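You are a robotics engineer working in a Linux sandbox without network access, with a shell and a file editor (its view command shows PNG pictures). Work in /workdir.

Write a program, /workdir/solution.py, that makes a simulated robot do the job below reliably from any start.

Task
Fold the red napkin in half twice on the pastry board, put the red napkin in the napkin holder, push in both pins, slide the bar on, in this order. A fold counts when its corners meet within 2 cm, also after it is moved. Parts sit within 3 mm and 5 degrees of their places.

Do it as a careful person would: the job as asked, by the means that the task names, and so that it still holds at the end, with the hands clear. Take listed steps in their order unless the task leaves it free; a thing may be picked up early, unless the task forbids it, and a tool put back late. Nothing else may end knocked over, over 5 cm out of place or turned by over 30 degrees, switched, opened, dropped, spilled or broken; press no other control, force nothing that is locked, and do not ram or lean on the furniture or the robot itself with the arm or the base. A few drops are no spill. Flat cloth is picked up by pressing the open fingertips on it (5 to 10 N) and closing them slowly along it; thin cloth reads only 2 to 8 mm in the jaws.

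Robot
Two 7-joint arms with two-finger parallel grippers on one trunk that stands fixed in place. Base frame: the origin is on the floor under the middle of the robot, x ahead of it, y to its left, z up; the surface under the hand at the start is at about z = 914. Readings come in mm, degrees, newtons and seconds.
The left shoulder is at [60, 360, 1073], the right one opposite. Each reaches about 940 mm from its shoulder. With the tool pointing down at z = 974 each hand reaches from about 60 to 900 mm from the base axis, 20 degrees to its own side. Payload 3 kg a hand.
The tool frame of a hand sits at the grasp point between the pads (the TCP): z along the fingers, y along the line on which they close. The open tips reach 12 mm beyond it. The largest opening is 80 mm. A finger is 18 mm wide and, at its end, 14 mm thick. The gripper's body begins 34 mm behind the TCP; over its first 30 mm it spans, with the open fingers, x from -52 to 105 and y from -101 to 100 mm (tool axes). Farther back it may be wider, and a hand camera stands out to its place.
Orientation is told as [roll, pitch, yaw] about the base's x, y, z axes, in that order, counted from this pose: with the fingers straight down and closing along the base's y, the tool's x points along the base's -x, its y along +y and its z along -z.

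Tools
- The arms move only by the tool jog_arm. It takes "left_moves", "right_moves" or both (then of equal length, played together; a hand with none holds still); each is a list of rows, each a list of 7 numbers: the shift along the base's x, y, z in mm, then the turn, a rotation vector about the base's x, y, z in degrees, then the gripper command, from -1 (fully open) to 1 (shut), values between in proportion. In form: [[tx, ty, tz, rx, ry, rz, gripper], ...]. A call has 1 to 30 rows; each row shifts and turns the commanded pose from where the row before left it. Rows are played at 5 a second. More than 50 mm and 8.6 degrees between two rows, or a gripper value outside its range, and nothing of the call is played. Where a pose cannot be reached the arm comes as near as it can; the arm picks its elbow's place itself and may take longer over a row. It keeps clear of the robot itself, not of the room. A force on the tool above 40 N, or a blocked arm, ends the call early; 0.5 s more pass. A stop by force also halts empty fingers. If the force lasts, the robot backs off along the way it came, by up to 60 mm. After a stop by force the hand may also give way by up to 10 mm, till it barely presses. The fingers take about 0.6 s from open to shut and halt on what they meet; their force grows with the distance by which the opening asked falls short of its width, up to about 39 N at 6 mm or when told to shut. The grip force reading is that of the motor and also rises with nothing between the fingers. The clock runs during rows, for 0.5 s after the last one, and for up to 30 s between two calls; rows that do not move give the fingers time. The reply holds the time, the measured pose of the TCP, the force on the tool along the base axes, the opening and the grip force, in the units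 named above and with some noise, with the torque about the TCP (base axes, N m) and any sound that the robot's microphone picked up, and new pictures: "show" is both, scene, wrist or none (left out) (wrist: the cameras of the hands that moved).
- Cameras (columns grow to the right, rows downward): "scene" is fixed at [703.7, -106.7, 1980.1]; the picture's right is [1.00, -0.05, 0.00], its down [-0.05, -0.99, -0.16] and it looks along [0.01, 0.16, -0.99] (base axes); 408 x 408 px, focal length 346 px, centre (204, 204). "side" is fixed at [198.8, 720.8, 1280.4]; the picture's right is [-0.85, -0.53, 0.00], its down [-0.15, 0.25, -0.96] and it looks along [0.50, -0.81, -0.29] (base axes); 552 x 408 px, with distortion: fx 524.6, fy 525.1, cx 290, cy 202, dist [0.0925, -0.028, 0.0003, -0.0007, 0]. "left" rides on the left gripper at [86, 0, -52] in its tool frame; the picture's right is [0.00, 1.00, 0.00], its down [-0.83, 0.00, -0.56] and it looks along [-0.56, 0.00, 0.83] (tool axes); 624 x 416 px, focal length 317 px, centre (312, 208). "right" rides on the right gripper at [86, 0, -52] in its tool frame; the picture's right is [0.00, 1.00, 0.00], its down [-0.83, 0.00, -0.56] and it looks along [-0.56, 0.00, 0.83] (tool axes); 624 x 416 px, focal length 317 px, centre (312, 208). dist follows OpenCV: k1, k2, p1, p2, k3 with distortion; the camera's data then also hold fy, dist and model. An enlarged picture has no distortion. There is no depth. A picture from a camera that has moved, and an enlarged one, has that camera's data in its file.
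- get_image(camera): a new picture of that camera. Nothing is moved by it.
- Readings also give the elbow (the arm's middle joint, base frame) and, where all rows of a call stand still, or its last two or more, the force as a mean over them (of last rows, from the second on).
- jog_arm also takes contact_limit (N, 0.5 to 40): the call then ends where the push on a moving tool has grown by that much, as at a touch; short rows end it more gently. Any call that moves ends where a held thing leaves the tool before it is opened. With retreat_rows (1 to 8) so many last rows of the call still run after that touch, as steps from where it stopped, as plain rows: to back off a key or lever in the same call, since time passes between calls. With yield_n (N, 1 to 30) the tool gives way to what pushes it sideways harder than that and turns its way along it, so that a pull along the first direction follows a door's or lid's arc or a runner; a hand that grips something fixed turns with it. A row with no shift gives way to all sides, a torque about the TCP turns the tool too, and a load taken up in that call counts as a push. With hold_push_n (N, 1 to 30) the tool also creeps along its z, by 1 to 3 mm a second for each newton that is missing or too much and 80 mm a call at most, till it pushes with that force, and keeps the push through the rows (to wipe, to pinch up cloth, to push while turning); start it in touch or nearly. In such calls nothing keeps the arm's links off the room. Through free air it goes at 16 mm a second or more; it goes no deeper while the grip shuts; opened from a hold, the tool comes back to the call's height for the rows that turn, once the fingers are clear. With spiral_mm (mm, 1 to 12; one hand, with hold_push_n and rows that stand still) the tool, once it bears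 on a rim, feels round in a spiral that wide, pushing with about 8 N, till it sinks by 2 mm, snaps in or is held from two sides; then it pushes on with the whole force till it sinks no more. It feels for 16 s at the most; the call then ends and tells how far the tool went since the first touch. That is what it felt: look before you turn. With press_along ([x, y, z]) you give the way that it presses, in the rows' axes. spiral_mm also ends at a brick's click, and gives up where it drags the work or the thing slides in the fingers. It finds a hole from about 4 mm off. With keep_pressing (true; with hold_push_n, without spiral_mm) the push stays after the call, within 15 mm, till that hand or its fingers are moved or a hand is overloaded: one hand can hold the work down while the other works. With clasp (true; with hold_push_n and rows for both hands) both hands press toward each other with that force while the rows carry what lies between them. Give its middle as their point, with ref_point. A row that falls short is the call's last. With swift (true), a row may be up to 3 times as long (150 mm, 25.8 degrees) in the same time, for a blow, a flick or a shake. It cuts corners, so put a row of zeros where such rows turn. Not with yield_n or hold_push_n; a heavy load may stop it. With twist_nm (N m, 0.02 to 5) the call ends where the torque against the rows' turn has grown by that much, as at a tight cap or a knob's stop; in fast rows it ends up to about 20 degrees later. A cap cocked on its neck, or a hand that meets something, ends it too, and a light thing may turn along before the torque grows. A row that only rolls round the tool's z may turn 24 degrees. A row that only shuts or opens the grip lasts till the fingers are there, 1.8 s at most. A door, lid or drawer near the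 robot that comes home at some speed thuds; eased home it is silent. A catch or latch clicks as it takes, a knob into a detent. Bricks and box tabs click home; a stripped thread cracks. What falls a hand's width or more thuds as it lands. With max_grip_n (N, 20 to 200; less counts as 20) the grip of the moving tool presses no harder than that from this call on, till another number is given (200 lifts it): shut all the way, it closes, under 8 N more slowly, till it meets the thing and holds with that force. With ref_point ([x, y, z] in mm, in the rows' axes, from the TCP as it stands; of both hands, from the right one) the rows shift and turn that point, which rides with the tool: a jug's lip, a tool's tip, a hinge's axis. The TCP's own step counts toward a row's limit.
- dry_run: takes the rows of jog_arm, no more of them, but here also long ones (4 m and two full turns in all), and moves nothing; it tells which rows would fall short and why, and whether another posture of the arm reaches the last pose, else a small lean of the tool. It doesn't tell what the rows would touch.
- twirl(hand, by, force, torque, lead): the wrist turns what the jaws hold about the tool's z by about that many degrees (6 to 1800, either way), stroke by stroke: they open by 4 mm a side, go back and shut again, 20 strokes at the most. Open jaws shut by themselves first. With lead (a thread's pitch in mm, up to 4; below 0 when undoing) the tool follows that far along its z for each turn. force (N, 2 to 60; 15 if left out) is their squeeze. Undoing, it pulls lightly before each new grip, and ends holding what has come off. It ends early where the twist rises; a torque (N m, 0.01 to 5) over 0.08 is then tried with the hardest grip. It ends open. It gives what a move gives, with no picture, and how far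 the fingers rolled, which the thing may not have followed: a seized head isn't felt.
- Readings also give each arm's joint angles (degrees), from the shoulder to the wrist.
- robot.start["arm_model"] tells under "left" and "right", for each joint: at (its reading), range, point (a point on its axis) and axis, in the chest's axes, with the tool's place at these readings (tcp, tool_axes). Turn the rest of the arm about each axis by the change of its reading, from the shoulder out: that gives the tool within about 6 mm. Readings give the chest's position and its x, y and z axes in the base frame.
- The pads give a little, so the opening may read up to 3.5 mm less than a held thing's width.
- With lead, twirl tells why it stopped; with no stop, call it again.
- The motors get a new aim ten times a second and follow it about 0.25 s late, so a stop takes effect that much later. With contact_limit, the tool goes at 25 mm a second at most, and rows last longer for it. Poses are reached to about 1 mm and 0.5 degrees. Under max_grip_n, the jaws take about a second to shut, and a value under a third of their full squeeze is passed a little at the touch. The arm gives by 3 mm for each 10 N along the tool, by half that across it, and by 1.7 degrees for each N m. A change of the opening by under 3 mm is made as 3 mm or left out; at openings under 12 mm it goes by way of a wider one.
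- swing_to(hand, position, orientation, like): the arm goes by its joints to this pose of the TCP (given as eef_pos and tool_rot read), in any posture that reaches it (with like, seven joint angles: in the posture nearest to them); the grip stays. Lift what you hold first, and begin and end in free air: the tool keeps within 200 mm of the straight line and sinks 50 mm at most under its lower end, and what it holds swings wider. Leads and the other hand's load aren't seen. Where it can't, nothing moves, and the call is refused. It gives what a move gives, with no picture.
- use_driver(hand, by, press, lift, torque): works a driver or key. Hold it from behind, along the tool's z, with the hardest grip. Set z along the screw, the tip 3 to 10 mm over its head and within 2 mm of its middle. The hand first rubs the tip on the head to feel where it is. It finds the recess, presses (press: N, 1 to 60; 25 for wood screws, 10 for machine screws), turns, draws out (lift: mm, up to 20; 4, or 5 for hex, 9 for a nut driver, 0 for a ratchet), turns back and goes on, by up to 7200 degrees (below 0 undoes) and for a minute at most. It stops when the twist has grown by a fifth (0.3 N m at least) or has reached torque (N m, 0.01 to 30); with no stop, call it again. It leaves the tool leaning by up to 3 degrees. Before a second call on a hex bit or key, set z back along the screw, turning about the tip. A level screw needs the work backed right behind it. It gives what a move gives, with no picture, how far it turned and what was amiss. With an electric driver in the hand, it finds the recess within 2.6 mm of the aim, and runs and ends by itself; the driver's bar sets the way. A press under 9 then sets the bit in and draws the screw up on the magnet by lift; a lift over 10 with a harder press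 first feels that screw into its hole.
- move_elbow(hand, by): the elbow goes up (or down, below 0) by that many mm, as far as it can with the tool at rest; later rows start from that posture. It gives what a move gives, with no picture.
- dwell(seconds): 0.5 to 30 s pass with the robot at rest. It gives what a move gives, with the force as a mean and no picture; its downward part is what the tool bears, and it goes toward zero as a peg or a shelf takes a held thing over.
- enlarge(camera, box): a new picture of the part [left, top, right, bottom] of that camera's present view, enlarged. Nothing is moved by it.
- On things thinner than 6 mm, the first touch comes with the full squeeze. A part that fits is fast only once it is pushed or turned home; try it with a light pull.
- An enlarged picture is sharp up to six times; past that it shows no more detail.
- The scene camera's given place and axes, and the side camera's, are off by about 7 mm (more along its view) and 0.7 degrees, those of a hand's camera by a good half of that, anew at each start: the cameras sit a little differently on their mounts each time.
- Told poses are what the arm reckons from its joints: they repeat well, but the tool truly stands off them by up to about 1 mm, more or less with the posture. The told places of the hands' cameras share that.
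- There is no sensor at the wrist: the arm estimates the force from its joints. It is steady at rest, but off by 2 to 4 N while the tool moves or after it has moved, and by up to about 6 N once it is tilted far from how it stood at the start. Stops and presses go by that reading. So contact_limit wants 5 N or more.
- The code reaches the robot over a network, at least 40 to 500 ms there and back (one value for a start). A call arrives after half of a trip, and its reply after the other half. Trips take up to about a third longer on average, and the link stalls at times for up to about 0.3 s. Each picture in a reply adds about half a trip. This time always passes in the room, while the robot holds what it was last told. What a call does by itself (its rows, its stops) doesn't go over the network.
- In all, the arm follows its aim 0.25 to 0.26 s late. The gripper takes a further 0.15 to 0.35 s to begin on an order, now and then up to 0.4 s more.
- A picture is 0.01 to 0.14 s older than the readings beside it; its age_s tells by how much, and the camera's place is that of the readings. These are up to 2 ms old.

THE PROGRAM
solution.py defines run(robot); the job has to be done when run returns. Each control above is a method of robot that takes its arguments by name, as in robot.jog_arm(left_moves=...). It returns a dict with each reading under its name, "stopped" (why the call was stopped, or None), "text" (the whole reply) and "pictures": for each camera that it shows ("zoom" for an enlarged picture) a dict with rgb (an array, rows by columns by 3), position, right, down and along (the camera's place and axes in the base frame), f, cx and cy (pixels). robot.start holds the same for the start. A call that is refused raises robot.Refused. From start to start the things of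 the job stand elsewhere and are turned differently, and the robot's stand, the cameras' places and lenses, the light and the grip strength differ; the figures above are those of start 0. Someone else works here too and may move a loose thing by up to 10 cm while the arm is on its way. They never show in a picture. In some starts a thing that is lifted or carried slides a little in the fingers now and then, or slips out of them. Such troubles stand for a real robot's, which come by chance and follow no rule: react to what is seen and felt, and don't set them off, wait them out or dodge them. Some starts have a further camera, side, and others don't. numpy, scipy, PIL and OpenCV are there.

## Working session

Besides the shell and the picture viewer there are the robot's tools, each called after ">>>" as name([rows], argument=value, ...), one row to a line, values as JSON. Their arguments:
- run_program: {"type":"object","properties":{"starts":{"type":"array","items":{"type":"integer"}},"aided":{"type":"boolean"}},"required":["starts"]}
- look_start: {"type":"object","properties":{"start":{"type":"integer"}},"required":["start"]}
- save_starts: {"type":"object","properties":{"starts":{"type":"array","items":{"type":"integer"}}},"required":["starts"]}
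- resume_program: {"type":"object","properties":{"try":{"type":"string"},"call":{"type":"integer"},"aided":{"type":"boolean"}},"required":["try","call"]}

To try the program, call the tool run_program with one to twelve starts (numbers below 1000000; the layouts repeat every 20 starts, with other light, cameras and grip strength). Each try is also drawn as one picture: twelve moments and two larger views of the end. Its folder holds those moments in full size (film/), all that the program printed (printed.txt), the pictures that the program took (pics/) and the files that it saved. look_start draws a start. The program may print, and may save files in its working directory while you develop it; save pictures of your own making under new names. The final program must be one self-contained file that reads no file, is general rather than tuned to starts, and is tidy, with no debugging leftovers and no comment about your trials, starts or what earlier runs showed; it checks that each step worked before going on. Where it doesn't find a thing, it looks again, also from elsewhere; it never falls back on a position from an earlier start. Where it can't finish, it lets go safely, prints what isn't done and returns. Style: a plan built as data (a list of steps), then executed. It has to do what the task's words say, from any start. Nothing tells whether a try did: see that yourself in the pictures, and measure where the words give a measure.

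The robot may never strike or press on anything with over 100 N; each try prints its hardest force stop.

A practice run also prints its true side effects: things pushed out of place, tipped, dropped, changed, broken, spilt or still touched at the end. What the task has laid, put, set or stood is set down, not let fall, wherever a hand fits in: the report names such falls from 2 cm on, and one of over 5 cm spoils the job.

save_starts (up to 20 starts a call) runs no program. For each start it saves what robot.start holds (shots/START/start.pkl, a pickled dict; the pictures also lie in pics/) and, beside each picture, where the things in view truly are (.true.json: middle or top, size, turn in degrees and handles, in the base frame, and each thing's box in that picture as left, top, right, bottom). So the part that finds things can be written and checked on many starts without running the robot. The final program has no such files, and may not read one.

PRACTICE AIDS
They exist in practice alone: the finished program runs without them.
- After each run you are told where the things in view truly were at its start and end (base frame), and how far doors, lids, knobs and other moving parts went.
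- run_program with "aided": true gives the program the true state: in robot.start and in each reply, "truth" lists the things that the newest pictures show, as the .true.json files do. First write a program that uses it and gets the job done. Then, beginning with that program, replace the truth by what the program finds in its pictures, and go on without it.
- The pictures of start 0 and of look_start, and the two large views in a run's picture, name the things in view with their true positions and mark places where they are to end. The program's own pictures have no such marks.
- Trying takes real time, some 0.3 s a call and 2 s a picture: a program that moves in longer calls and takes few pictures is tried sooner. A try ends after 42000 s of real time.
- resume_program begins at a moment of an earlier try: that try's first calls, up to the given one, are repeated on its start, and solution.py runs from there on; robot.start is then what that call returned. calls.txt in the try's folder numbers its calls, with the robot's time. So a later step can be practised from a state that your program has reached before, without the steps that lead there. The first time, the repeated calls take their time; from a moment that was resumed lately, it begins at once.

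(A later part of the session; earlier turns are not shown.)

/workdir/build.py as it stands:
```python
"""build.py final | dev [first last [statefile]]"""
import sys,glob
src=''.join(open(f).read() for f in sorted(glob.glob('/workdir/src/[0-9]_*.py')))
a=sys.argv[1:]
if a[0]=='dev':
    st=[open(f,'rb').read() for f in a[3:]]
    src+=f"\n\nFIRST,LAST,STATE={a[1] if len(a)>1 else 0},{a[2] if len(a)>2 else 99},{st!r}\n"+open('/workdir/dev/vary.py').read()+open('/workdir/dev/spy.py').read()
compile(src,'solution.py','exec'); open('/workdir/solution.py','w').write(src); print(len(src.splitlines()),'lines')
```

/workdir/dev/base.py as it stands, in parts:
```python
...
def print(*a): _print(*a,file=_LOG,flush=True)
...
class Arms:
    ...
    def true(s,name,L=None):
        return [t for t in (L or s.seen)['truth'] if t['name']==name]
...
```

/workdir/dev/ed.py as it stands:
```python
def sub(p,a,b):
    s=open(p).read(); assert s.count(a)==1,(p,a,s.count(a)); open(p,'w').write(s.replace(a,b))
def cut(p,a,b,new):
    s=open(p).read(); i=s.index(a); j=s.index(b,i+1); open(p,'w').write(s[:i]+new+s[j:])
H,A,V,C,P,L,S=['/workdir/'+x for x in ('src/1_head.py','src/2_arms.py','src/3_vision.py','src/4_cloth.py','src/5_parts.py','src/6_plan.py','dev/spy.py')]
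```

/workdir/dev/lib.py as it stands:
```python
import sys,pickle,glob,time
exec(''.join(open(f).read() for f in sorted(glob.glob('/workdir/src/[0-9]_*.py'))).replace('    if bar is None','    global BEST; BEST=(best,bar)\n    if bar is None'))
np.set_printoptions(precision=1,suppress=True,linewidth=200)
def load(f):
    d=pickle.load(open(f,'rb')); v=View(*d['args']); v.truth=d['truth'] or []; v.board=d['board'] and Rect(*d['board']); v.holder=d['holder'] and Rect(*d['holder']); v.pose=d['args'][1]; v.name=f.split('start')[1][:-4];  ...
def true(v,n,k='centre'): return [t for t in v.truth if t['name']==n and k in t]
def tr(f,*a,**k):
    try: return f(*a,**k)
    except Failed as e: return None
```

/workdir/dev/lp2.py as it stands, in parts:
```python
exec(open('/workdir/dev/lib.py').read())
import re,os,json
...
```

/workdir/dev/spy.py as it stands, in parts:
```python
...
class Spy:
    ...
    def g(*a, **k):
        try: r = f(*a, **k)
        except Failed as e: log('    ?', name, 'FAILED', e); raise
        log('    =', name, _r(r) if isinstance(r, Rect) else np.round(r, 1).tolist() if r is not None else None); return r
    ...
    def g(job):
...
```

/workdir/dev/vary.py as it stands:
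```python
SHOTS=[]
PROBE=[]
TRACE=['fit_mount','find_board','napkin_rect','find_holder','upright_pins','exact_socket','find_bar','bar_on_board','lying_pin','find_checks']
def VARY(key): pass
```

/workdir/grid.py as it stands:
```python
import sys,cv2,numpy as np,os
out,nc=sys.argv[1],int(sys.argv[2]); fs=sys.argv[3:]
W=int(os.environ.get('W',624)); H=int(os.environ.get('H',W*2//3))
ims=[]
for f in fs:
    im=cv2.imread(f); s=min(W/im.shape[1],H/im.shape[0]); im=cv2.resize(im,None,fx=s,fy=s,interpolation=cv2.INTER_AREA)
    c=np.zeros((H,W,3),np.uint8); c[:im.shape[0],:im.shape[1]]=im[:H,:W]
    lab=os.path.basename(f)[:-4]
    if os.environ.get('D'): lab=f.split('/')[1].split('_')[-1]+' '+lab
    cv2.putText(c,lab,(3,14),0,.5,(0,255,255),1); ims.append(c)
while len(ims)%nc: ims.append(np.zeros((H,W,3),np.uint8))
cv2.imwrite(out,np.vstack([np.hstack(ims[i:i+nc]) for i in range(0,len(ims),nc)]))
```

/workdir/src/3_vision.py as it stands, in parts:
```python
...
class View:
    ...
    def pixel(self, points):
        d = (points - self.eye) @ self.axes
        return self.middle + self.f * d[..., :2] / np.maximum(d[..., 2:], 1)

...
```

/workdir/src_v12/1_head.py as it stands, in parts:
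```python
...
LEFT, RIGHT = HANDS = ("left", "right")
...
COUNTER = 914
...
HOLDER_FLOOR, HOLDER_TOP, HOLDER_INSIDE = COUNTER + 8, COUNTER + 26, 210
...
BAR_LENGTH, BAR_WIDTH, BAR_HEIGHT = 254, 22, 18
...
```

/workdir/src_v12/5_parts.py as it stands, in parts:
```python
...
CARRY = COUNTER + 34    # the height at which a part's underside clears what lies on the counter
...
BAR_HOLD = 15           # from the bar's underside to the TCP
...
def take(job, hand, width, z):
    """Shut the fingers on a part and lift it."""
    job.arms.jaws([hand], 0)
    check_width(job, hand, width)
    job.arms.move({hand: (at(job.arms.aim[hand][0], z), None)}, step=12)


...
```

```bash
cd /workdir && p=runs/079_start431; W=624 python3 grid.py v/g.png 2 $p/v014_measures_l.png $p/v052_measures_l.png $p/v147_fetch_pin_l.png $p/v251_fetch_bar_l.png; grep -n "fetch_bar_l\|find_bar" $p/log.txt | head; sed -n '/ACT fetch_bar/,+14p' $p/log.txt | head -16 | cut -c1-140
```

```text
355:    view v234_fetch_bar_l
356:    = find_bar [727.7,318.1 yaw 6.0 254x22]
358:    view v236_fetch_bar_l
359:    = find_bar [728.2,318.1 yaw 5.8 254x22]
379:    view v251_fetch_bar_l
383:    view v254_fetch_bar_l
384:    ? find_bar FAILED the bar is not in view
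387:    = find_bar [632.1,24.5 yaw -87.3 254x22]
390:    = find_bar [631.3,24.1 yaw -86.8 254x22]
408:    = find_bar [632,20 yaw -88.0 254x22]
ACT fetch_bar
  #233 t=373.6/1 | l 699.8,349.8,1118.5 r-0,0,-90 F1.4,-1.2,0.8 g80.2 | r 599.1,-329.9,1089.4 r0,0,90 F-0.1,-0.2,0.7 g80.2  
    view v234_fetch_bar_l
    = find_bar [727.7,318.1 yaw 6.0 254x22]
  #235 t=375.9/2 | l 724.3,347.5,1036.3 r-0,0,-84 F0.7,-2.2,0.6 g80.2  
    view v236_fetch_bar_l
    = find_bar [728.2,318.1 yaw 5.8 254x22]
  #237 t=379.9/4 | l 727.7,318.2,970.9 r-0,0,6 F2.2,-1.6,0.3 g32.3  
  #238 t=381.0/1 | l 728,318.4,949.4 r-0,0,6 F0.9,-1.3,1.2 g32.3  
  #239 t=381.9/1 | l 727.9,318.1,950 r0,0,6 F0.6,-1.6,2.6 g32.3  
  #240 t=384.3/2 | l 728.1,318.1,926.6 r0,0,6 F1.6,-1.5,1.8 g32.3 {'contact_limit': 10} 
  #241 t=385.7/1 | l 727.8,318.1,926.4 r0,-0,6 F-0.2,-0.5,1 g22.0  
  #242 t=387.1/2 | l 727.8,317.7,963.3 r0,-0,6 F1.6,-1.4,-1.6 g22.0  
  #243 t=390.3/4 | l 632.2,19.6,963.3 r0,-0,-88 F2.7,-1.6,0.8 g0.0  stopped in row 12 (left hand): the held thing left the tool; the command
   >> stopped in row 12 (left hand): the held thing left the tool; the commanded pose is now the measured one
ACT fetch_bar
```

View /workdir/v/g.png

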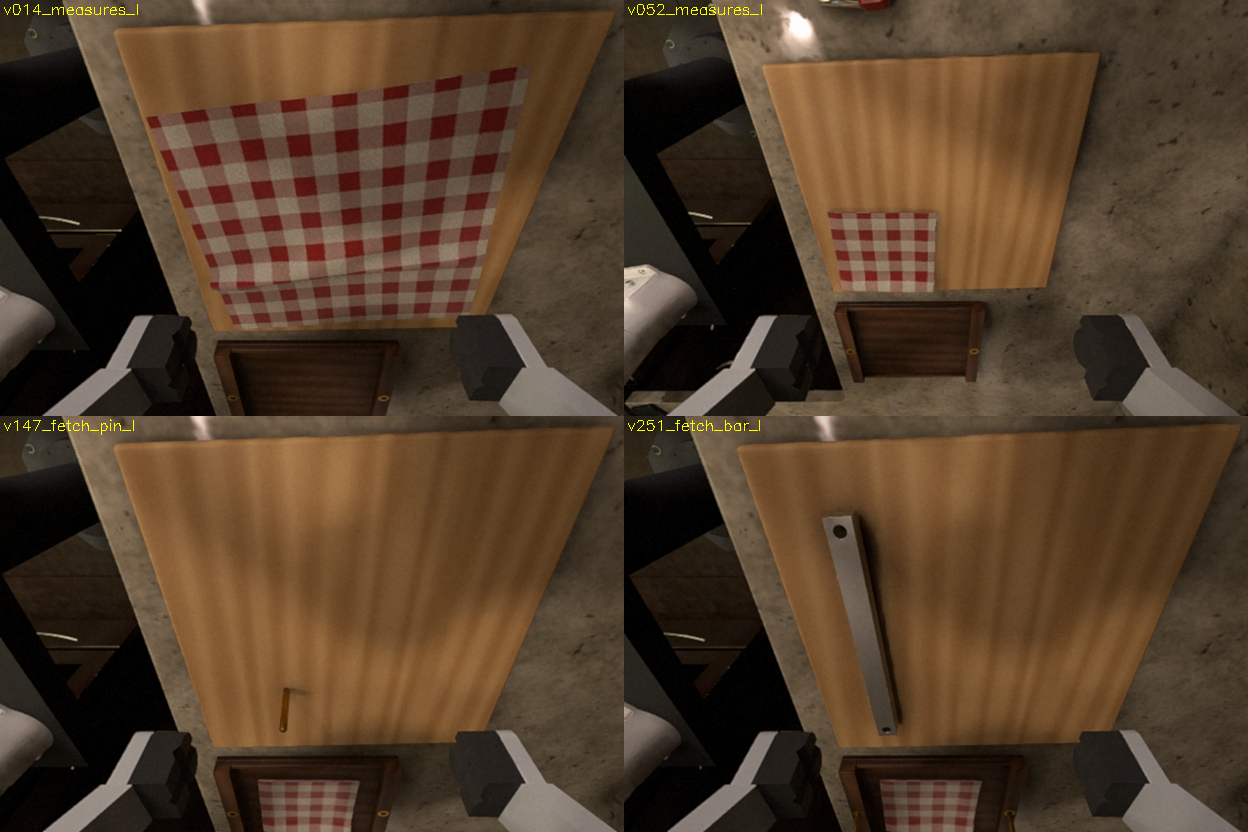

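```bash
cd /workdir && python3 - <<'E'
exec(open('/workdir/dev/lib.py').read())
ims=[]
for n in ['074_fetch_pin','195_fetch_pin','234_fetch_bar','236_fetch_bar','272_grip_bar']:
    v=load(f'runs/079_start431/v{n}_l.pkl')
    xs,ys=np.meshgrid(np.arange(580,780,.8),np.arange(350,190,-.8))
    u,w=v.pixel(np.dstack([xs,ys,xs*0+924])).astype(np.float32).transpose(2,0,1)
    im=cv2.remap(v.rgb[:,:,::-1].copy(),u,w,cv2.INTER_LINEAR); cv2.putText(im,n,(3,14),0,.5,(0,255,255),1); cv2.drawMarker(im,(int(81/.8),int(97/.8)),(0,255,0),0,8); ims.append(im)
cv2.imwrite('v/g.png',np.hstack(ims))
E
```

```text
(no output)
```

View /workdir/v/g.png

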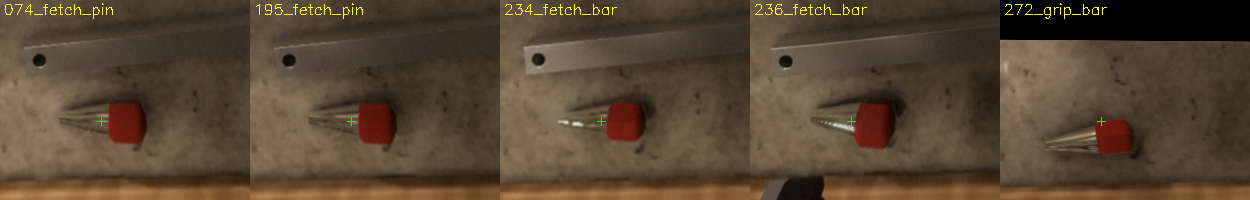

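```bash
cd /workdir && python3 - <<'E'
import json,glob
for f in sorted(glob.glob('shots/300/**/*.true.json',recursive=True))[:1]+sorted(glob.glob('shots/30[1-3]/**/*scene*.true.json',recursive=True)):
    T=json.load(open(f)); T=T if isinstance(T,list) else T.get('things',T)
    for t in T:
        if 'stopper' in t['name']: print(f,t)
E
grep -n "CARRY" src/*.py
```

```text
shots/300/pics/000_left.true.json {'name': 'bottle stopper', 'centre': [661.0, 253.0, 924.0], 'size': [23.0, 27.0, 71.0], 'yaw': -174.0, 'tilt': 81, 'foot_top_z': [906.0, 941.0], 'box': [290, 175, 315, 235]}
shots/301/pics/000_scene.true.json {'name': 'bottle stopper', 'centre': [661.0, 203.0, 924.0], 'size': [23.0, 27.0, 71.0], 'yaw': -174.0, 'tilt': 81, 'foot_top_z': [906.0, 941.0], 'box': [185, 285, 210, 296]}
shots/302/pics/000_scene.true.json {'name': 'bottle stopper', 'centre': [661.0, 253.0, 924.0], 'size': [23.0, 27.0, 71.0], 'yaw': -174.0, 'tilt': 81, 'foot_top_z': [906.0, 941.0], 'box': [224, 125, 247, 133]}
shots/303/pics/000_scene.true.json {'name': 'bottle stopper', 'centre': [661.0, 253.0, 924.0], 'size': [23.0, 27.0, 71.0], 'yaw': -174.0, 'tilt': 81, 'foot_top_z': [906.0, 941.0], 'box': [149, 293, 172, 305]}
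src/5_parts.py:3:CARRY = COUNTER + 34    # the height at which a part's underside clears what lies on the counter
src/5_parts.py:144:            take(job, hand, width, CARRY + TIP)
src/5_parts.py:272:            take(job, hand, BAR_MEAN, BAR_HOLD + (OVER_PINS if by_the_pins else CARRY))
src/5_parts.py:302:    take(job, RIGHT, BAR_WIDTH, BAR_HOLD + CARRY)
```

```bash
cd /workdir && python3 - <<'E'
exec(open('dev/ed.py').read())
sub(P,'CARRY = COUNTER + 34 ','CARRY = COUNTER + 44 ')
sub(P,'take(job, RIGHT, BAR_WIDTH, BAR_HOLD + CARRY)','take(job, RIGHT, BAR_WIDTH, BAR_HOLD + HOLDER_TOP + 8)')
E
python3 build.py dev
```

```text
1492 lines
```

>>> run_program(starts=[436,437,438,439,440,441,442,443,444,445,446,447], aided=false)

```text
start 436: the program ran to its end; ended at 298 s after 195 calls; force stops 0; side effects: none; picture: runs/080_start436/film.png
truly, at the start (base frame, mm): red napkin middle [745.0, 10.0, 927.0], its own corners [[586.0, 139.0, 915.0], [609.0, -141.0, 927.0], [905.0, -123.0, 927.0], [879.0, 169.0, 927.0]], 97% lying open; pastry board top [787.0, 7.0, 926.0], turned -89.0 degrees; napkin holder top [690.0, -300.0, 922.0], turned 0.0 degrees; weight bar middle [672.0, 322.0, 923.0], turned 6.0 degrees; brass pin middle [706.0, 423.0, 946.0], turned -108.0 degrees; brass pin middle [754.0, 407.0, 946.0], turned -108.0 degrees; napkin holder middle [690.0, -300.0, 927.0], turned 0.0 degrees; bottle stopper middle [661.0, 253.0, 924.0], turned -174.0 degrees; pastry board middle [787.0, 7.0, 920.0], turned -89.0 degrees; pin block middle [730.0, 415.0, 924.0], turned -18.0 degrees
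truly, at the end (base frame, mm): red napkin middle [691.0, -302.0, 924.0], its own corners [[762.0, -230.0, 925.0], [759.0, -232.0, 924.0], [763.0, -234.0, 923.0], [762.0, -230.0, 926.0]], 26% lying open; pastry board top [787.0, 7.0, 926.0], turned -89.0 degrees; napkin holder top [690.0, -300.0, 922.0], turned 0.0 degrees; weight bar middle [690.0, -299.0, 949.0], turned 0.0 degrees; brass pin middle [574.0, -301.0, 950.0], turned -105.0 degrees; brass pin middle [806.0, -301.0, 950.0], turned -105.0 degrees; napkin holder middle [690.0, -300.0, 927.0], turned 0.0 degrees; bottle stopper middle [661.0, 253.0, 924.0], turned -174.0 degrees; pin block middle [730.0, 415.0, 924.0], turned -18.0 degrees; cutlery drawer middle [736.0, -255.0, 786.0], slid to 0.0 (shut 0.0, open 380.0); towel drawer middle [737.0, 172.0, 787.0], slid to 0.0 (shut 0.0, open 380.0); wrap drawer middle [740.0, 527.0, 789.0], slid to 0.0 (shut 0.0, open 380.0); pastry board middle [787.0, 7.0, 920.0], turned -89.0 degrees; tea towel middle [960.0, 501.0, 917.0], its own corners [[793.0, 615.0, 915.0], [795.0, 611.0, 917.0], [802.0, 612.0, 918.0], [807.0, 612.0, 920.0]], 27% lying open
truly, parts that move: cutlery drawer slides from 0 (shut) to 380 (open) mm: 0 at the start, 0 to 0 on the way, 0 at the end; towel drawer slides from 0 (shut) to 380 (open) mm: 0 at the start, 0 to 0 on the way, 0 at the end; wrap drawer slides from 0 (shut) to 380 (open) mm: 0 at the start, 0 to 0 on the way, 0 at the end
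Done.

start 437: the program ran to its end; ended at 310 s after 205 calls; force stops 0; side effects: none; picture: runs/080_start437/film.png
truly, at the start (base frame, mm): red napkin middle [758.0, 42.0, 927.0], its own corners [[606.0, 182.0, 927.0], [612.0, -99.0, 927.0], [908.0, -103.0, 927.0], [904.0, 191.0, 927.0]], 98% lying open; pastry board top [742.0, 14.0, 926.0], turned -91.0 degrees; napkin holder top [690.0, -300.0, 922.0], turned 0.0 degrees; weight bar middle [728.0, 302.0, 923.0], turned 1.0 degrees; brass pin middle [608.0, 382.0, 946.0], turned -66.0 degrees; brass pin middle [654.0, 402.0, 946.0], turned -66.0 degrees; bottle stopper middle [661.0, 253.0, 924.0], turned -174.0 degrees; pin block middle [631.0, 392.0, 924.0], turned 24.0 degrees; napkin holder middle [690.0, -300.0, 927.0], turned 0.0 degrees
truly, at the end (base frame, mm): red napkin middle [693.0, -303.0, 924.0], its own corners [[764.0, -231.0, 925.0], [759.0, -232.0, 924.0], [763.0, -234.0, 923.0], [764.0, -231.0, 926.0]], 27% lying open; pastry board top [742.0, 14.0, 926.0], turned -91.0 degrees; napkin holder top [690.0, -300.0, 922.0], turned 0.0 degrees; weight bar middle [692.0, -301.0, 949.0], turned 0.0 degrees; brass pin middle [807.0, -300.0, 950.0], turned -75.0 degrees; brass pin middle [575.0, -301.0, 950.0], turned -75.0 degrees; pin block middle [631.0, 392.0, 924.0], turned 24.0 degrees; napkin holder middle [690.0, -300.0, 927.0], turned 0.0 degrees; bottle stopper middle [661.0, 253.0, 924.0], turned -174.0 degrees; cutlery drawer middle [736.0, -255.0, 786.0], slid to 0.0 (shut 0.0, open 380.0); towel drawer middle [737.0, 172.0, 787.0], slid to 0.0 (shut 0.0, open 380.0); wrap drawer middle [740.0, 527.0, 789.0], slid to 0.0 (shut 0.0, open 380.0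); pastry board middle [742.0, 14.0, 920.0], turned -91.0 degrees; tea towel middle [960.0, 501.0, 917.0], its own corners [[793.0, 615.0, 915.0], [795.0, 611.0, 917.0], [802.0, 612.0, 918.0], [807.0, 612.0, 920.0]], 27% lying open
truly, parts that move: cutlery drawer slides from 0 (shut) to 380 (open) mm: 0 at the start, 0 to 0 on the way, 0 at the end; towel drawer slides from 0 (shut) to 380 (open) mm: 0 at the start, 0 to 0 on the way, 0 at the end; wrap drawer slides from 0 (shut) to 380 (open) mm: 0 at the start, 0 to 0 on the way, 0 at the end
Done.

start 438: the program ran to its end; ended at 397 s after 274 calls; force stops 0; side effects: none; picture: runs/080_start438/film.png
truly, at the start (base frame, mm): red napkin middle [742.0, 34.0, 928.0], its own corners [[587.0, 171.0, 927.0], [599.0, -110.0, 927.0], [895.0, -107.0, 927.0], [885.0, 186.0, 927.0]], 98% lying open; pastry board top [775.0, 18.0, 926.0], turned -87.0 degrees; napkin holder top [690.0, -300.0, 922.0], turned 0.0 degrees; weight bar middle [697.0, 303.0, 923.0], turned -2.0 degrees; brass pin middle [636.0, 379.0, 946.0], turned -85.0 degrees; brass pin middle [686.0, 383.0, 946.0], turned -85.0 degrees; pin block middle [661.0, 381.0, 924.0], turned 5.0 degrees; bottle stopper middle [661.0, 253.0, 924.0], turned -174.0 degrees; napkin holder middle [690.0, -300.0, 927.0], turned 0.0 degrees; towel drawer middle [737.0, 172.0, 787.0], slid to 0.0 (shut 0.0, open 380.0); pastry board middle [775.0, 18.0, 920.0], turned -87.0 degrees
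truly, at the end (base frame, mm): red napkin middle [692.0, -302.0, 924.0], its own corners [[762.0, -230.0, 925.0], [759.0, -231.0, 924.0], [765.0, -235.0, 923.0], [762.0, -229.0, 926.0]], 26% lying open; pastry board top [775.0, 18.0, 926.0], turned -87.0 degrees; napkin holder top [690.0, -300.0, 922.0], turned 0.0 degrees; weight bar middle [690.0, -302.0, 949.0], turned 0.0 degrees; brass pin middle [806.0, -301.0, 950.0], turned 62.0 degrees; brass pin middle [574.0, -301.0, 950.0], turned -80.0 degrees; pin block middle [661.0, 381.0, 924.0], turned 5.0 degrees; bottle stopper middle [661.0, 253.0, 924.0], turned -174.0 degrees; napkin holder middle [690.0, -300.0, 927.0], turned 0.0 degrees; pastry board middle [775.0, 18.0, 920.0], turned -87.0 degrees; tea towel middle [960.0, 501.0, 917.0], its own corners [[793.0, 615.0, 915.0], [795.0, 611.0, 917.0], [802.0, 612.0, 918.0], [807.0, 612.0, 920.0]], 27% lying open
truly, parts that move: towel drawer slides from 0 (shut) to 380 (open) mm: 0 at the start, 0 to 0 on the way, 0 at the end; cutlery drawer slides from 0 (shut) to 380 (open) mm: 0 at the start, 0 to 0 on the way, 0 at the end; wrap drawer slides from 0 (shut) to 380 (open) mm: 0 at the start, 0 to 0 on the way, 0 at the end
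put in the far pin: stopped in row 12 (left hand): the held thing left the tool; the commanded pose is now the measured one
slide the bar on: the bar has been moved
Done.

start 439: the program ran to its end; ended at 397 s after 280 calls; force stops 0; side effects: none; picture: runs/080_start439/film.png
truly, at the start (base frame, mm): red napkin middle [737.0, 0.0, 928.0], its own corners [[582.0, 137.0, 927.0], [593.0, -143.0, 927.0], [890.0, -142.0, 927.0], [880.0, 152.0, 927.0]], 98% lying open; pastry board top [768.0, 18.0, 926.0], turned -88.0 degrees; napkin holder top [690.0, -300.0, 922.0], turned 0.0 degrees; weight bar middle [676.0, 331.0, 923.0], turned -1.0 degrees; brass pin middle [695.0, 401.0, 946.0], turned -91.0 degrees; brass pin middle [745.0, 399.0, 946.0], turned -91.0 degrees; bottle stopper middle [661.0, 253.0, 924.0], turned -174.0 degrees; pin block middle [720.0, 400.0, 924.0], turned -1.0 degrees; pastry board middle [768.0, 18.0, 920.0], turned -88.0 degrees; towel drawer middle [737.0, 172.0, 787.0], slid to 0.0 (shut 0.0, open 380.0); napkin holder middle [690.0, -300.0, 927.0], turned 0.0 degrees
truly, at the end (base frame, mm): red napkin middle [691.0, -301.0, 924.0], its own corners [[760.0, -228.0, 925.0], [757.0, -229.0, 924.0], [763.0, -233.0, 923.0], [761.0, -228.0, 926.0]], 26% lying open; pastry board top [768.0, 18.0, 926.0], turned -88.0 degrees; napkin holder top [690.0, -300.0, 922.0], turned 0.0 degrees; weight bar middle [676.0, 331.0, 923.0], turned -1.0 degrees; brass pin middle [806.0, -300.0, 950.0], turned -90.0 degrees; brass pin middle [574.0, -300.0, 950.0], turned -90.0 degrees; pin block middle [720.0, 400.0, 924.0], turned -1.0 degrees; napkin holder middle [690.0, -300.0, 927.0], turned 0.0 degrees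; wrap drawer middle [740.0, 527.0, 789.0], slid to 0.0 (shut 0.0, open 380.0); tea towel middle [960.0, 501.0, 917.0], its own corners [[793.0, 615.0, 915.0], [795.0, 611.0, 917.0], [802.0, 612.0, 918.0], [807.0, 612.0, 920.0]], 27% lying open; bottle stopper middle [661.0, 253.0, 924.0], turned -174.0 degrees; cutlery drawer middle [736.0, -255.0, 786.0], slid to 0.0 (shut 0.0, open 380.0); pastry board middle [768.0, 18.0, 920.0], turned -88.0 degrees; towel drawer middle [737.0, 172.0, 787.0], slid to 0.0 (shut 0.0, open 380.0)
truly, parts that move: towel drawer slides from 0 (shut) to 380 (open) mm: 0 at the start, 0 to 0 on the way, 0 at the end; cutlery drawer slides from 0 (shut) to 380 (open) mm: 0 at the start, 0 to 0 on the way, 0 at the end; wrap drawer slides from 0 (shut) to 380 (open) mm: 0 at the start, 0 to 0 on the way, 0 at the end
put in the near pin: the part is nowhere to be seen
Not done: put in the near pin; push the near pin home; slide the bar on; take the hands away

start 440: the program ran to its end; ended at 298 s after 204 calls; force stops 0; side effects: none; picture: runs/080_start440/film.png
truly, at the start (base frame, mm): red napkin middle [755.0, 17.0, 927.0], its own corners [[606.0, 157.0, 915.0], [612.0, -124.0, 915.0], [905.0, -128.0, 927.0], [900.0, 166.0, 927.0]], 97% lying open; pastry board top [809.0, 14.0, 926.0], turned -89.0 degrees; napkin holder top [690.0, -300.0, 922.0], turned 0.0 degrees; weight bar middle [666.0, 314.0, 923.0], turned -3.0 degrees; brass pin middle [647.0, 370.0, 946.0], turned -92.0 degrees; brass pin middle [697.0, 368.0, 946.0], turned -92.0 degrees; napkin holder middle [690.0, -300.0, 927.0], turned 0.0 degrees; bottle stopper middle [661.0, 253.0, 924.0], turned -174.0 degrees;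 pin block middle [672.0, 369.0, 924.0], turned -2.0 degrees; pastry board middle [809.0, 14.0, 920.0], turned -89.0 degrees; cutlery drawer middle [736.0, -255.0, 786.0], slid to 0.0 (shut 0.0, open 380.0)
truly, at the end (base frame, mm): red napkin middle [695.0, -304.0, 924.0], its own corners [[767.0, -234.0, 924.0], [764.0, -237.0, 923.0], [769.0, -239.0, 923.0], [767.0, -232.0, 925.0]], 27% lying open; pastry board top [809.0, 14.0, 926.0], turned -89.0 degrees; napkin holder top [690.0, -300.0, 922.0], turned 0.0 degrees; weight bar middle [689.0, -301.0, 949.0], turned 0.0 degrees; brass pin middle [574.0, -301.0, 950.0], turned -97.0 degrees; brass pin middle [806.0, -300.0, 950.0], turned -94.0 degrees; pin block middle [672.0, 369.0, 924.0], turned -2.0 degrees; napkin holder middle [690.0, -300.0, 927.0], turned 0.0 degrees; bottle stopper middle [661.0, 253.0, 924.0], turned -174.0 degrees; cutlery drawer middle [736.0, -255.0, 786.0], slid to 0.0 (shut 0.0, open 380.0); towel drawer middle [737.0, 172.0, 787.0], slid to 0.0 (shut 0.0, open 380.0); pastry board middle [809.0, 14.0, 920.0], turned -89.0 degrees; tea towel middle [960.0, 501.0, 917.0], its own corners [[793.0, 615.0, 915.0], [795.0, 611.0, 917.0], [802.0, 612.0, 918.0], [807.0, 612.0, 920.0]], 27% lying open
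truly, parts that move: cutlery drawer slides from 0 (shut) to 380 (open) mm: 0 at the start, 0 to 0 on the way, 0 at the end; towel drawer slides from 0 (shut) to 380 (open) mm: 0 at the start, 0 to 0 on the way, 0 at the end; wrap drawer slides from 0 (shut) to 380 (open) mm: 0 at the start, 0 to 0 on the way, 0 at the end
slide the bar on: stopped in row 4 (left hand): the held thing left the tool; the commanded pose is now the measured one
Done.

start 441: the program ran to its end; ended at 404 s after 256 calls; force stops 0; side effects: none; picture: runs/080_start441/film.png
truly, at the start (base frame, mm): red napkin middle [717.0, -50.0, 925.0], its own corners [[574.0, 98.0, 915.0], [568.0, -184.0, 915.0], [860.0, -201.0, 927.0], [869.0, 93.0, 927.0]], 97% lying open; pastry board top [807.0, -32.0, 926.0], turned -87.0 degrees; napkin holder top [690.0, -350.0, 922.0], turned 0.0 degrees; weight bar middle [697.0, 270.0, 923.0], turned 7.0 degrees; brass pin middle [674.0, 371.0, 946.0], turned -110.0 degrees; brass pin middle [721.0, 354.0, 946.0], turned -110.0 degrees; bottle stopper middle [661.0, 203.0, 924.0], turned -174.0 degrees; pin block middle [697.0, 363.0, 924.0], turned -20.0 degrees; napkin holder middle [690.0, -350.0, 927.0], turned 0.0 degrees
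truly, at the end (base frame, mm): red napkin middle [693.0, -353.0, 924.0], its own corners [[766.0, -283.0, 925.0], [763.0, -285.0, 924.0], [767.0, -287.0, 923.0], [766.0, -282.0, 926.0]], 26% lying open; pastry board top [807.0, -32.0, 926.0], turned -87.0 degrees; napkin holder top [690.0, -350.0, 922.0], turned 0.0 degrees; weight bar middle [690.0, -350.0, 949.0], turned 0.0 degrees; brass pin middle [574.0, -351.0, 950.0], turned -105.0 degrees; brass pin middle [806.0, -350.0, 950.0], turned 45.0 degrees; napkin holder middle [690.0, -350.0, 927.0], turned 0.0 degrees; pin block middle [696.0, 363.0, 924.0], turned -20.0 degrees; bottle stopper middle [661.0, 203.0, 924.0], turned -174.0 degrees; cutlery drawer middle [736.0, -305.0, 786.0], slid to 0.0 (shut 0.0, open 380.0); wrap drawer middle [740.0, 477.0, 789.0], slid to 0.0 (shut 0.0, open 380.0); towel drawer middle [737.0, 122.0, 787.0], slid to 0.0 (shut 0.0, open 380.0); pastry board middle [807.0, -32.0, 920.0], turned -87.0 degrees; tea towel middle [960.0, 451.0, 917.0], its own corners [[793.0, 565.0, 915.0], [795.0, 561.0, 917.0], [802.0, 562.0, 918.0], [807.0, 562.0, 920.0]], 27% lying open
truly, parts that move: cutlery drawer slides from 0 (shut) to 380 (open) mm: 0 at the start, 0 to 0 on the way, 0 at the end; towel drawer slides from 0 (shut) to 380 (open) mm: 0 at the start, 0 to 0 on the way, 0 at the end; wrap drawer slides from 0 (shut) to 380 (open) mm: 0 at the start, 0 to 0 on the way, 0 at the end
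put in the far pin: stopped in row 8 (right hand): the held thing left the tool; the commanded pose is now the measured one
Done.

start 442: the program ran to its end; ended at 302 s after 189 calls; force stops 0; side effects: none; picture: runs/080_start442/film.png
truly, at the start (base frame, mm): red napkin middle [750.0, 35.0, 927.0], its own corners [[593.0, 166.0, 915.0], [612.0, -114.0, 927.0], [908.0, -101.0, 927.0], [887.0, 192.0, 926.0]], 97% lying open; pastry board top [792.0, 6.0, 926.0], turned -91.0 degrees; napkin holder top [690.0, -300.0, 922.0], turned 0.0 degrees; weight bar middle [701.0, 310.0, 923.0], turned 5.0 degrees; brass pin middle [705.0, 397.0, 946.0], turned -71.0 degrees; brass pin middle [752.0, 413.0, 946.0], turned -71.0 degrees; bottle stopper middle [661.0, 253.0, 924.0], turned -174.0 degrees; napkin holder middle [690.0, -300.0, 927.0], turned 0.0 degrees; pastry board middle [792.0, 6.0, 920.0], turned -91.0 degrees; pin block middle [728.0, 405.0, 924.0], turned 19.0 degrees
truly, at the end (base frame, mm): red napkin middle [692.0, -298.0, 924.0], its own corners [[763.0, -226.0, 925.0], [760.0, -229.0, 924.0], [764.0, -231.0, 923.0], [764.0, -226.0, 926.0]], 24% lying open; pastry board top [793.0, 6.0, 926.0], turned -91.0 degrees; napkin holder top [690.0, -300.0, 922.0], turned 0.0 degrees; weight bar middle [692.0, -300.0, 949.0], turned 0.0 degrees; brass pin middle [806.0, -301.0, 950.0], turned -75.0 degrees; brass pin middle [575.0, -300.0, 950.0], turned -75.0 degrees; napkin holder middle [690.0, -300.0, 927.0], turned 0.0 degrees; bottle stopper middle [661.0, 253.0, 924.0], turned -174.0 degrees; pin block middle [728.0, 405.0, 924.0], turned 19.0 degrees; cutlery drawer middle [736.0, -255.0, 786.0], slid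 to 0.0 (shut 0.0, open 380.0); towel drawer middle [737.0, 172.0, 787.0], slid to 0.0 (shut 0.0, open 380.0); wrap drawer middle [740.0, 527.0, 789.0], slid to 0.0 (shut 0.0, open 380.0); pastry board middle [793.0, 6.0, 920.0], turned -91.0 degrees; tea towel middle [960.0, 501.0, 917.0], its own corners [[793.0, 615.0, 915.0], [795.0, 611.0, 917.0], [802.0, 612.0, 918.0], [807.0, 612.0, 920.0]], 27% lying open
truly, parts that move: cutlery drawer slides from 0 (shut) to 380 (open) mm: 0 at the start, 0 to 0 on the way, 0 at the end; towel drawer slides from 0 (shut) to 380 (open) mm: 0 at the start, 0 to 0 on the way, 0 at the end; wrap drawer slides from 0 (shut) to 380 (open) mm: 0 at the start, 0 to 0 on the way, 0 at the end
Done.

start 443: the program ran to its end; ended at 277 s after 182 calls; force stops 0; side effects: none; picture: runs/080_start443/film.png
truly, at the start (base frame, mm): red napkin middle [757.0, 26.0, 928.0], its own corners [[609.0, 171.0, 927.0], [607.0, -110.0, 927.0], [902.0, -123.0, 927.0], [907.0, 171.0, 927.0]], 98% lying open; pastry board top [743.0, 17.0, 926.0], turned -89.0 degrees; napkin holder top [690.0, -300.0, 922.0], turned 0.0 degrees; weight bar middle [683.0, 328.0, 923.0], turned -3.0 degrees; brass pin middle [636.0, 402.0, 946.0], turned -103.0 degrees; brass pin middle [685.0, 391.0, 946.0], turned -103.0 degrees; napkin holder middle [690.0, -300.0, 927.0], turned 0.0 degrees; pastry board middle [743.0, 17.0, 920.0], turned -89.0 degrees; bottle stopper middle [661.0, 253.0, 924.0], turned -174.0 degrees; pin block middle [661.0, 397.0, 924.0], turned -13.0 degrees; cutlery drawer middle [736.0, -255.0, 786.0], slid to 0.0 (shut 0.0, open 380.0)
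truly, at the end (base frame, mm): red napkin middle [693.0, -303.0, 924.0], its own corners [[764.0, -231.0, 925.0], [761.0, -232.0, 924.0], [766.0, -235.0, 923.0], [764.0, -230.0, 926.0]], 27% lying open; pastry board top [743.0, 17.0, 926.0], turned -89.0 degrees; napkin holder top [690.0, -300.0, 922.0], turned 0.0 degrees; weight bar middle [690.0, -300.0, 949.0], turned 0.0 degrees; brass pin middle [574.0, -300.0, 950.0], turned -105.0 degrees; brass pin middle [806.0, -300.0, 950.0], turned -105.0 degrees; pin block middle [661.0, 397.0, 924.0], turned -13.0 degrees; napkin holder middle [690.0, -300.0, 927.0], turned 0.0 degrees; bottle stopper middle [661.0, 253.0, 924.0], turned -174.0 degrees; cutlery drawer middle [736.0, -255.0, 786.0], slid to 0.0 (shut 0.0, open 380.0); towel drawer middle [737.0, 172.0, 787.0], slid to 0.0 (shut 0.0, open 380.0); pastry board middle [743.0, 17.0, 920.0], turned -89.0 degrees; wrap drawer middle [740.0, 527.0, 789.0], slid to 0.0 (shut 0.0, open 380.0); tea towel middle [960.0, 501.0, 917.0], its own corners [[793.0, 615.0, 915.0], [795.0, 611.0, 917.0], [802.0, 612.0, 918.0], [807.0, 612.0, 920.0]], 27% lying open
truly, parts that move: cutlery drawer slides from 0 (shut) to 380 (open) mm: 0 at the start, 0 to 0 on the way, 0 at the end; towel drawer slides from 0 (shut) to 380 (open) mm: 0 at the start, 0 to 0 on the way, 0 at the end; wrap drawer slides from 0 (shut) to 380 (open) mm: 0 at the start, 0 to 0 on the way, 0 at the end
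Done.

start 444: the program ran to its end; ended at 356 s after 204 calls; force stops 0; side effects: none; picture: runs/080_start444/film.png
truly, at the start (base frame, mm): red napkin middle [714.0, 8.0, 928.0], its own corners [[561.0, 148.0, 927.0], [568.0, -133.0, 927.0], [864.0, -136.0, 926.0], [859.0, 158.0, 927.0]], 98% lying open; pastry board top [716.0, 43.0, 926.0], turned -91.0 degrees; napkin holder top [690.0, -300.0, 922.0], turned 0.0 degrees; weight bar middle [689.0, 304.0, 923.0], turned 2.0 degrees; brass pin middle [613.0, 409.0, 946.0], turned -127.0 degrees; brass pin middle [654.0, 379.0, 946.0], turned -127.0 degrees; pin block middle [634.0, 394.0, 924.0], turned -37.0 degrees; bottle stopper middle [661.0, 253.0, 924.0], turned -174.0 degrees; napkin holder middle [690.0, -300.0, 927.0], turned 0.0 degrees; pastry board middle [716.0, 43.0, 920.0], turned -91.0 degrees; towel drawer middle [737.0, 172.0, 787.0], slid to 0.0 (shut 0.0, open 380.0); wrap drawer middle [740.0, 527.0, 789.0], slid to 0.0 (shut 0.0, open 380.0)
truly, at the end (base frame, mm): red napkin middle [690.0, -305.0, 924.0], its own corners [[763.0, -235.0, 925.0], [760.0, -237.0, 924.0], [763.0, -238.0, 923.0], [763.0, -235.0, 926.0]], 26% lying open; pastry board top [716.0, 43.0, 926.0], turned -91.0 degrees; napkin holder top [689.0, -300.0, 922.0], turned 0.0 degrees; weight bar middle [687.0, -302.0, 949.0], turned 0.0 degrees; brass pin middle [572.0, -300.0, 950.0], turned -135.0 degrees; brass pin middle [804.0, -302.0, 950.0], turned -135.0 degrees; pin block middle [632.0, 394.0, 924.0], turned -38.0 degrees; napkin holder middle [689.0, -300.0, 927.0], turned 0.0 degrees; bottle stopper middle [661.0, 253.0, 924.0], turned -174.0 degrees; cutlery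 drawer middle [736.0, -255.0, 786.0], slid to 0.0 (shut 0.0, open 380.0); pastry board middle [716.0, 43.0, 920.0], turned -91.0 degrees; towel drawer middle [737.0, 172.0, 787.0], slid to 0.0 (shut 0.0, open 380.0); wrap drawer middle [740.0, 527.0, 789.0], slid to 0.0 (shut 0.0, open 380.0); tea towel middle [960.0, 501.0, 917.0], its own corners [[793.0, 615.0, 915.0], [795.0, 611.0, 917.0], [802.0, 612.0, 918.0], [807.0, 612.0, 920.0]], 27% lying open
truly, parts that move: towel drawer slides from 0 (shut) to 380 (open) mm: 0 at the start, 0 to 0 on the way, 0 at the end; wrap drawer slides from 0 (shut) to 380 (open) mm: 0 at the start, 0 to 0 on the way, 0 at the end; cutlery drawer slides from 0 (shut) to 380 (open) mm: 0 at the start, 0 to 0 on the way, 0 at the end
Done.

start 445: the program ran to its end; ended at 322 s after 200 calls; force stops 0; side effects: none; picture: runs/080_start445/film.png
truly, at the start (base frame, mm): red napkin middle [722.0, 29.0, 928.0], its own corners [[573.0, 172.0, 927.0], [573.0, -108.0, 927.0], [869.0, -119.0, 927.0], [871.0, 175.0, 927.0]], 96% lying open; pastry board top [730.0, 24.0, 926.0], turned -93.0 degrees; napkin holder top [690.0, -300.0, 922.0], turned 0.0 degrees; weight bar middle [722.0, 313.0, 923.0], turned 5.0 degrees; brass pin middle [602.0, 401.0, 946.0], turned -60.0 degrees; brass pin middle [646.0, 426.0, 946.0], turned -60.0 degrees; pin block middle [624.0, 414.0, 924.0], turned 30.0 degrees; bottle stopper middle [661.0, 253.0, 924.0], turned -174.0 degrees; napkin holder middle [690.0, -300.0, 927.0], turned 0.0 degrees; pastry board middle [730.0, 24.0, 920.0], turned -93.0 degrees
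truly, at the end (base frame, mm): red napkin middle [691.0, -302.0, 924.0], its own corners [[762.0, -230.0, 925.0], [759.0, -231.0, 924.0], [765.0, -235.0, 923.0], [761.0, -229.0, 926.0]], 26% lying open; pastry board top [730.0, 24.0, 926.0], turned -93.0 degrees; napkin holder top [689.0, -300.0, 922.0], turned 0.0 degrees; weight bar middle [687.0, -301.0, 949.0], turned 0.0 degrees; brass pin middle [804.0, -300.0, 950.0], turned -75.0 degrees; brass pin middle [572.0, -300.0, 950.0], turned -75.0 degrees; pin block middle [623.0, 413.0, 924.0], turned 30.0 degrees; napkin holder middle [689.0, -300.0, 927.0], turned 0.0 degrees; bottle stopper middle [661.0, 253.0, 924.0], turned -174.0 degrees; cutlery drawer middle [736.0, -255.0, 786.0], slid to 0.0 (shut 0.0, open 380.0); towel drawer middle [737.0, 172.0, 787.0], slid to 0.0 (shut 0.0, open 380.0); pastry board middle [730.0, 24.0, 920.0], turned -93.0 degrees; wrap drawer middle [740.0, 527.0, 789.0], slid to 0.0 (shut 0.0, open 380.0); tea towel middle [960.0, 501.0, 917.0], its own corners [[793.0, 615.0, 915.0], [795.0, 611.0, 917.0], [802.0, 612.0, 918.0], [807.0, 612.0, 920.0]], 27% lying open
truly, parts that move: cutlery drawer slides from 0 (shut) to 380 (open) mm: 0 at the start, 0 to 0 on the way, 0 at the end; towel drawer slides from 0 (shut) to 380 (open) mm: 0 at the start, 0 to 0 on the way, 0 at the end; wrap drawer slides from 0 (shut) to 380 (open) mm: 0 at the start, 0 to 0 on the way, 0 at the end
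Done.

start 446: the program ran to its end; ended at 488 s after 333 calls; force stops 0; side effects: none; picture: runs/080_start446/film.png
truly, at the start (base frame, mm): red napkin middle [724.0, -9.0, 926.0], its own corners [[575.0, 132.0, 915.0], [579.0, -149.0, 915.0], [873.0, -154.0, 927.0], [870.0, 140.0, 927.0]], 97% lying open; pastry board top [807.0, -38.0, 926.0], turned -90.0 degrees; napkin holder top [690.0, -350.0, 922.0], turned 0.0 degrees; weight bar middle [669.0, 257.0, 923.0], turned 4.0 degrees; brass pin middle [705.0, 327.0, 946.0], turned -57.0 degrees; brass pin middle [747.0, 354.0, 946.0], turned -57.0 degrees; pin block middle [726.0, 341.0, 924.0], turned 33.0 degrees; bottle stopper middle [661.0, 203.0, 924.0], turned -174.0 degrees; napkin holder middle [690.0, -350.0, 927.0], turned 0.0 degrees; pastry board middle [807.0, -38.0, 920.0], turned -90.0 degrees; cutlery drawer middle [736.0, -305.0, 786.0], slid to 0.0 (shut 0.0, open 380.0); wrap drawer middle [740.0, 477.0, 789.0], slid to 0.0 (shut 0.0, open 380.0); tea towel middle [960.0, 451.0, 917.0], its own corners [[793.0, 565.0, 915.0], [795.0, 561.0, 917.0], [802.0, 562.0, 918.0], [807.0, 562.0, 920.0]], 27% lying open
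truly, at the end (base frame, mm): red napkin middle [692.0, -351.0, 924.0], its own corners [[763.0, -278.0, 925.0], [758.0, -279.0, 924.0], [764.0, -282.0, 923.0], [762.0, -277.0, 926.0]], 25% lying open; pastry board top [807.0, -39.0, 926.0], turned -90.0 degrees; napkin holder top [693.0, -350.0, 922.0], turned 1.0 degrees; weight bar middle [694.0, -350.0, 949.0], turned 0.0 degrees; brass pin middle [809.0, -349.0, 950.0], turned -74.0 degrees; brass pin middle [577.0, -351.0, 950.0], turned -44.0 degrees; napkin holder middle [693.0, -350.0, 927.0], turned 1.0 degrees; pin block middle [730.0, 341.0, 924.0], turned 35.0 degrees; bottle stopper middle [661.0, 203.0, 924.0], turned -174.0 degrees; cutlery drawer middle [736.0, -305.0, 786.0], slid to 0.0 (shut 0.0, open 380.0); wrap drawer middle [740.0, 477.0, 789.0], slid to 0.0 (shut 0.0, open 380.0); towel drawer middle [737.0, 122.0, 787.0], slid to 0.0 (shut 0.0, open 380.0); pastry board middle [807.0, -39.0, 920.0], turned -90.0 degrees; tea towel middle [960.0, 451.0, 917.0], its own corners [[793.0, 565.0, 915.0], [795.0, 561.0, 917.0], [802.0, 562.0, 918.0], [807.0, 562.0, 920.0]], 27% lying open
truly, parts that move: cutlery drawer slides from 0 (shut) to 380 (open) mm: 0 at the start, 0 to 0 on the way, 0 at the end; wrap drawer slides from 0 (shut) to 380 (open) mm: 0 at the start, 0 to 0 on the way, 0 at the end; towel drawer slides from 0 (shut) to 380 (open) mm: 0 at the start, 0 to 0 on the way, 0 at the end
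put in the far pin: stopped in row 13 (left hand): the held thing left the tool; the commanded pose is now the measured one
put in the far pin: the part is not in the right hand
put in the far pin: stopped in row 3 (right hand): the held thing left the tool; the commanded pose is now the measured one
put in the near pin: the pin does not enter its socket
slide the bar on: stopped in row 4 (right hand): the held thing left the tool; the commanded pose is now the measured one
Done.

start 447: the program ran to its end; ended at 338 s after 234 calls; force stops 0; side effects: none; picture: runs/080_start447/film.png
truly, at the start (base frame, mm): red napkin middle [752.0, -31.0, 927.0], its own corners [[602.0, 110.0, 920.0], [606.0, -171.0, 927.0], [902.0, -176.0, 927.0], [898.0, 118.0, 927.0]], 98% lying open; pastry board top [784.0, -22.0, 926.0], turned -93.0 degrees; napkin holder top [690.0, -350.0, 922.0], turned 0.0 degrees; weight bar middle [572.0, 313.0, 923.0], turned 88.0 degrees; brass pin middle [673.0, 274.0, 946.0], turned -74.0 degrees; brass pin middle [721.0, 288.0, 946.0], turned -74.0 degrees; pin block middle [697.0, 281.0, 924.0], turned 16.0 degrees; bottle stopper middle [661.0, 203.0, 924.0], turned -174.0 degrees; napkin holder middle [690.0, -350.0, 927.0], turned 0.0 degrees; wrap drawer middle [740.0, 477.0, 789.0], slid to 0.0 (shut 0.0, open 380.0); pastry board middle [784.0, -22.0, 920.0], turned -93.0 degrees; towel drawer middle [737.0, 122.0, 787.0], slid to 0.0 (shut 0.0, open 380.0); tea towel middle [960.0, 451.0, 917.0], its own corners [[793.0, 565.0, 915.0], [795.0, 561.0, 917.0], [802.0, 562.0, 918.0], [807.0, 562.0, 920.0]], 27% lying open
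truly, at the end (base frame, mm): red napkin middle [693.0, -351.0, 924.0], its own corners [[765.0, -281.0, 925.0], [762.0, -283.0, 924.0], [768.0, -286.0, 923.0], [765.0, -279.0, 926.0]], 25% lying open; pastry board top [784.0, -23.0, 926.0], turned -93.0 degrees; napkin holder top [690.0, -350.0, 922.0], turned 0.0 degrees; weight bar middle [689.0, -351.0, 949.0], turned 180.0 degrees; brass pin middle [806.0, -350.0, 950.0], turned -75.0 degrees; brass pin middle [574.0, -349.0, 950.0], turned -75.0 degrees; napkin holder middle [690.0, -350.0, 927.0], turned 0.0 degrees; pin block middle [698.0, 281.0, 924.0], turned 16.0 degrees; bottle stopper middle [661.0, 203.0, 924.0], turned -174.0 degrees; cutlery drawer middle [736.0, -305.0, 786.0], slid to 0.0 (shut 0.0, open 380.0); wrap drawer middle [740.0, 477.0, 789.0], slid to 0.0 (shut 0.0, open 380.0); towel drawer middle [737.0, 122.0, 787.0], slid to 0.0 (shut 0.0, open 380.0); pastry board middle [784.0, -23.0, 920.0], turned -93.0 degrees; tea towel middle [960.0, 451.0, 917.0], its own corners [[793.0, 565.0, 915.0], [795.0, 561.0, 917.0], [802.0, 562.0, 918.0], [807.0, 562.0, 920.0]], 27% lying open
truly, parts that move: wrap drawer slides from 0 (shut) to 380 (open) mm: 0 at the start, 0 to 0 on the way, 0 at the end; towel drawer slides from 0 (shut) to 380 (open) mm: 0 at the start, 0 to 0 on the way, 0 at the end; cutlery drawer slides from 0 (shut) to 380 (open) mm: 0 at the start, 0 to 0 on the way, 0 at the end
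put in the near pin: stopped in row 4 (left hand): the held thing left the tool; the commanded pose is now the measured one
put in the near pin: stopped in row 4 (left hand): the held thing left the tool; the commanded pose is now the measured one
Done.
```

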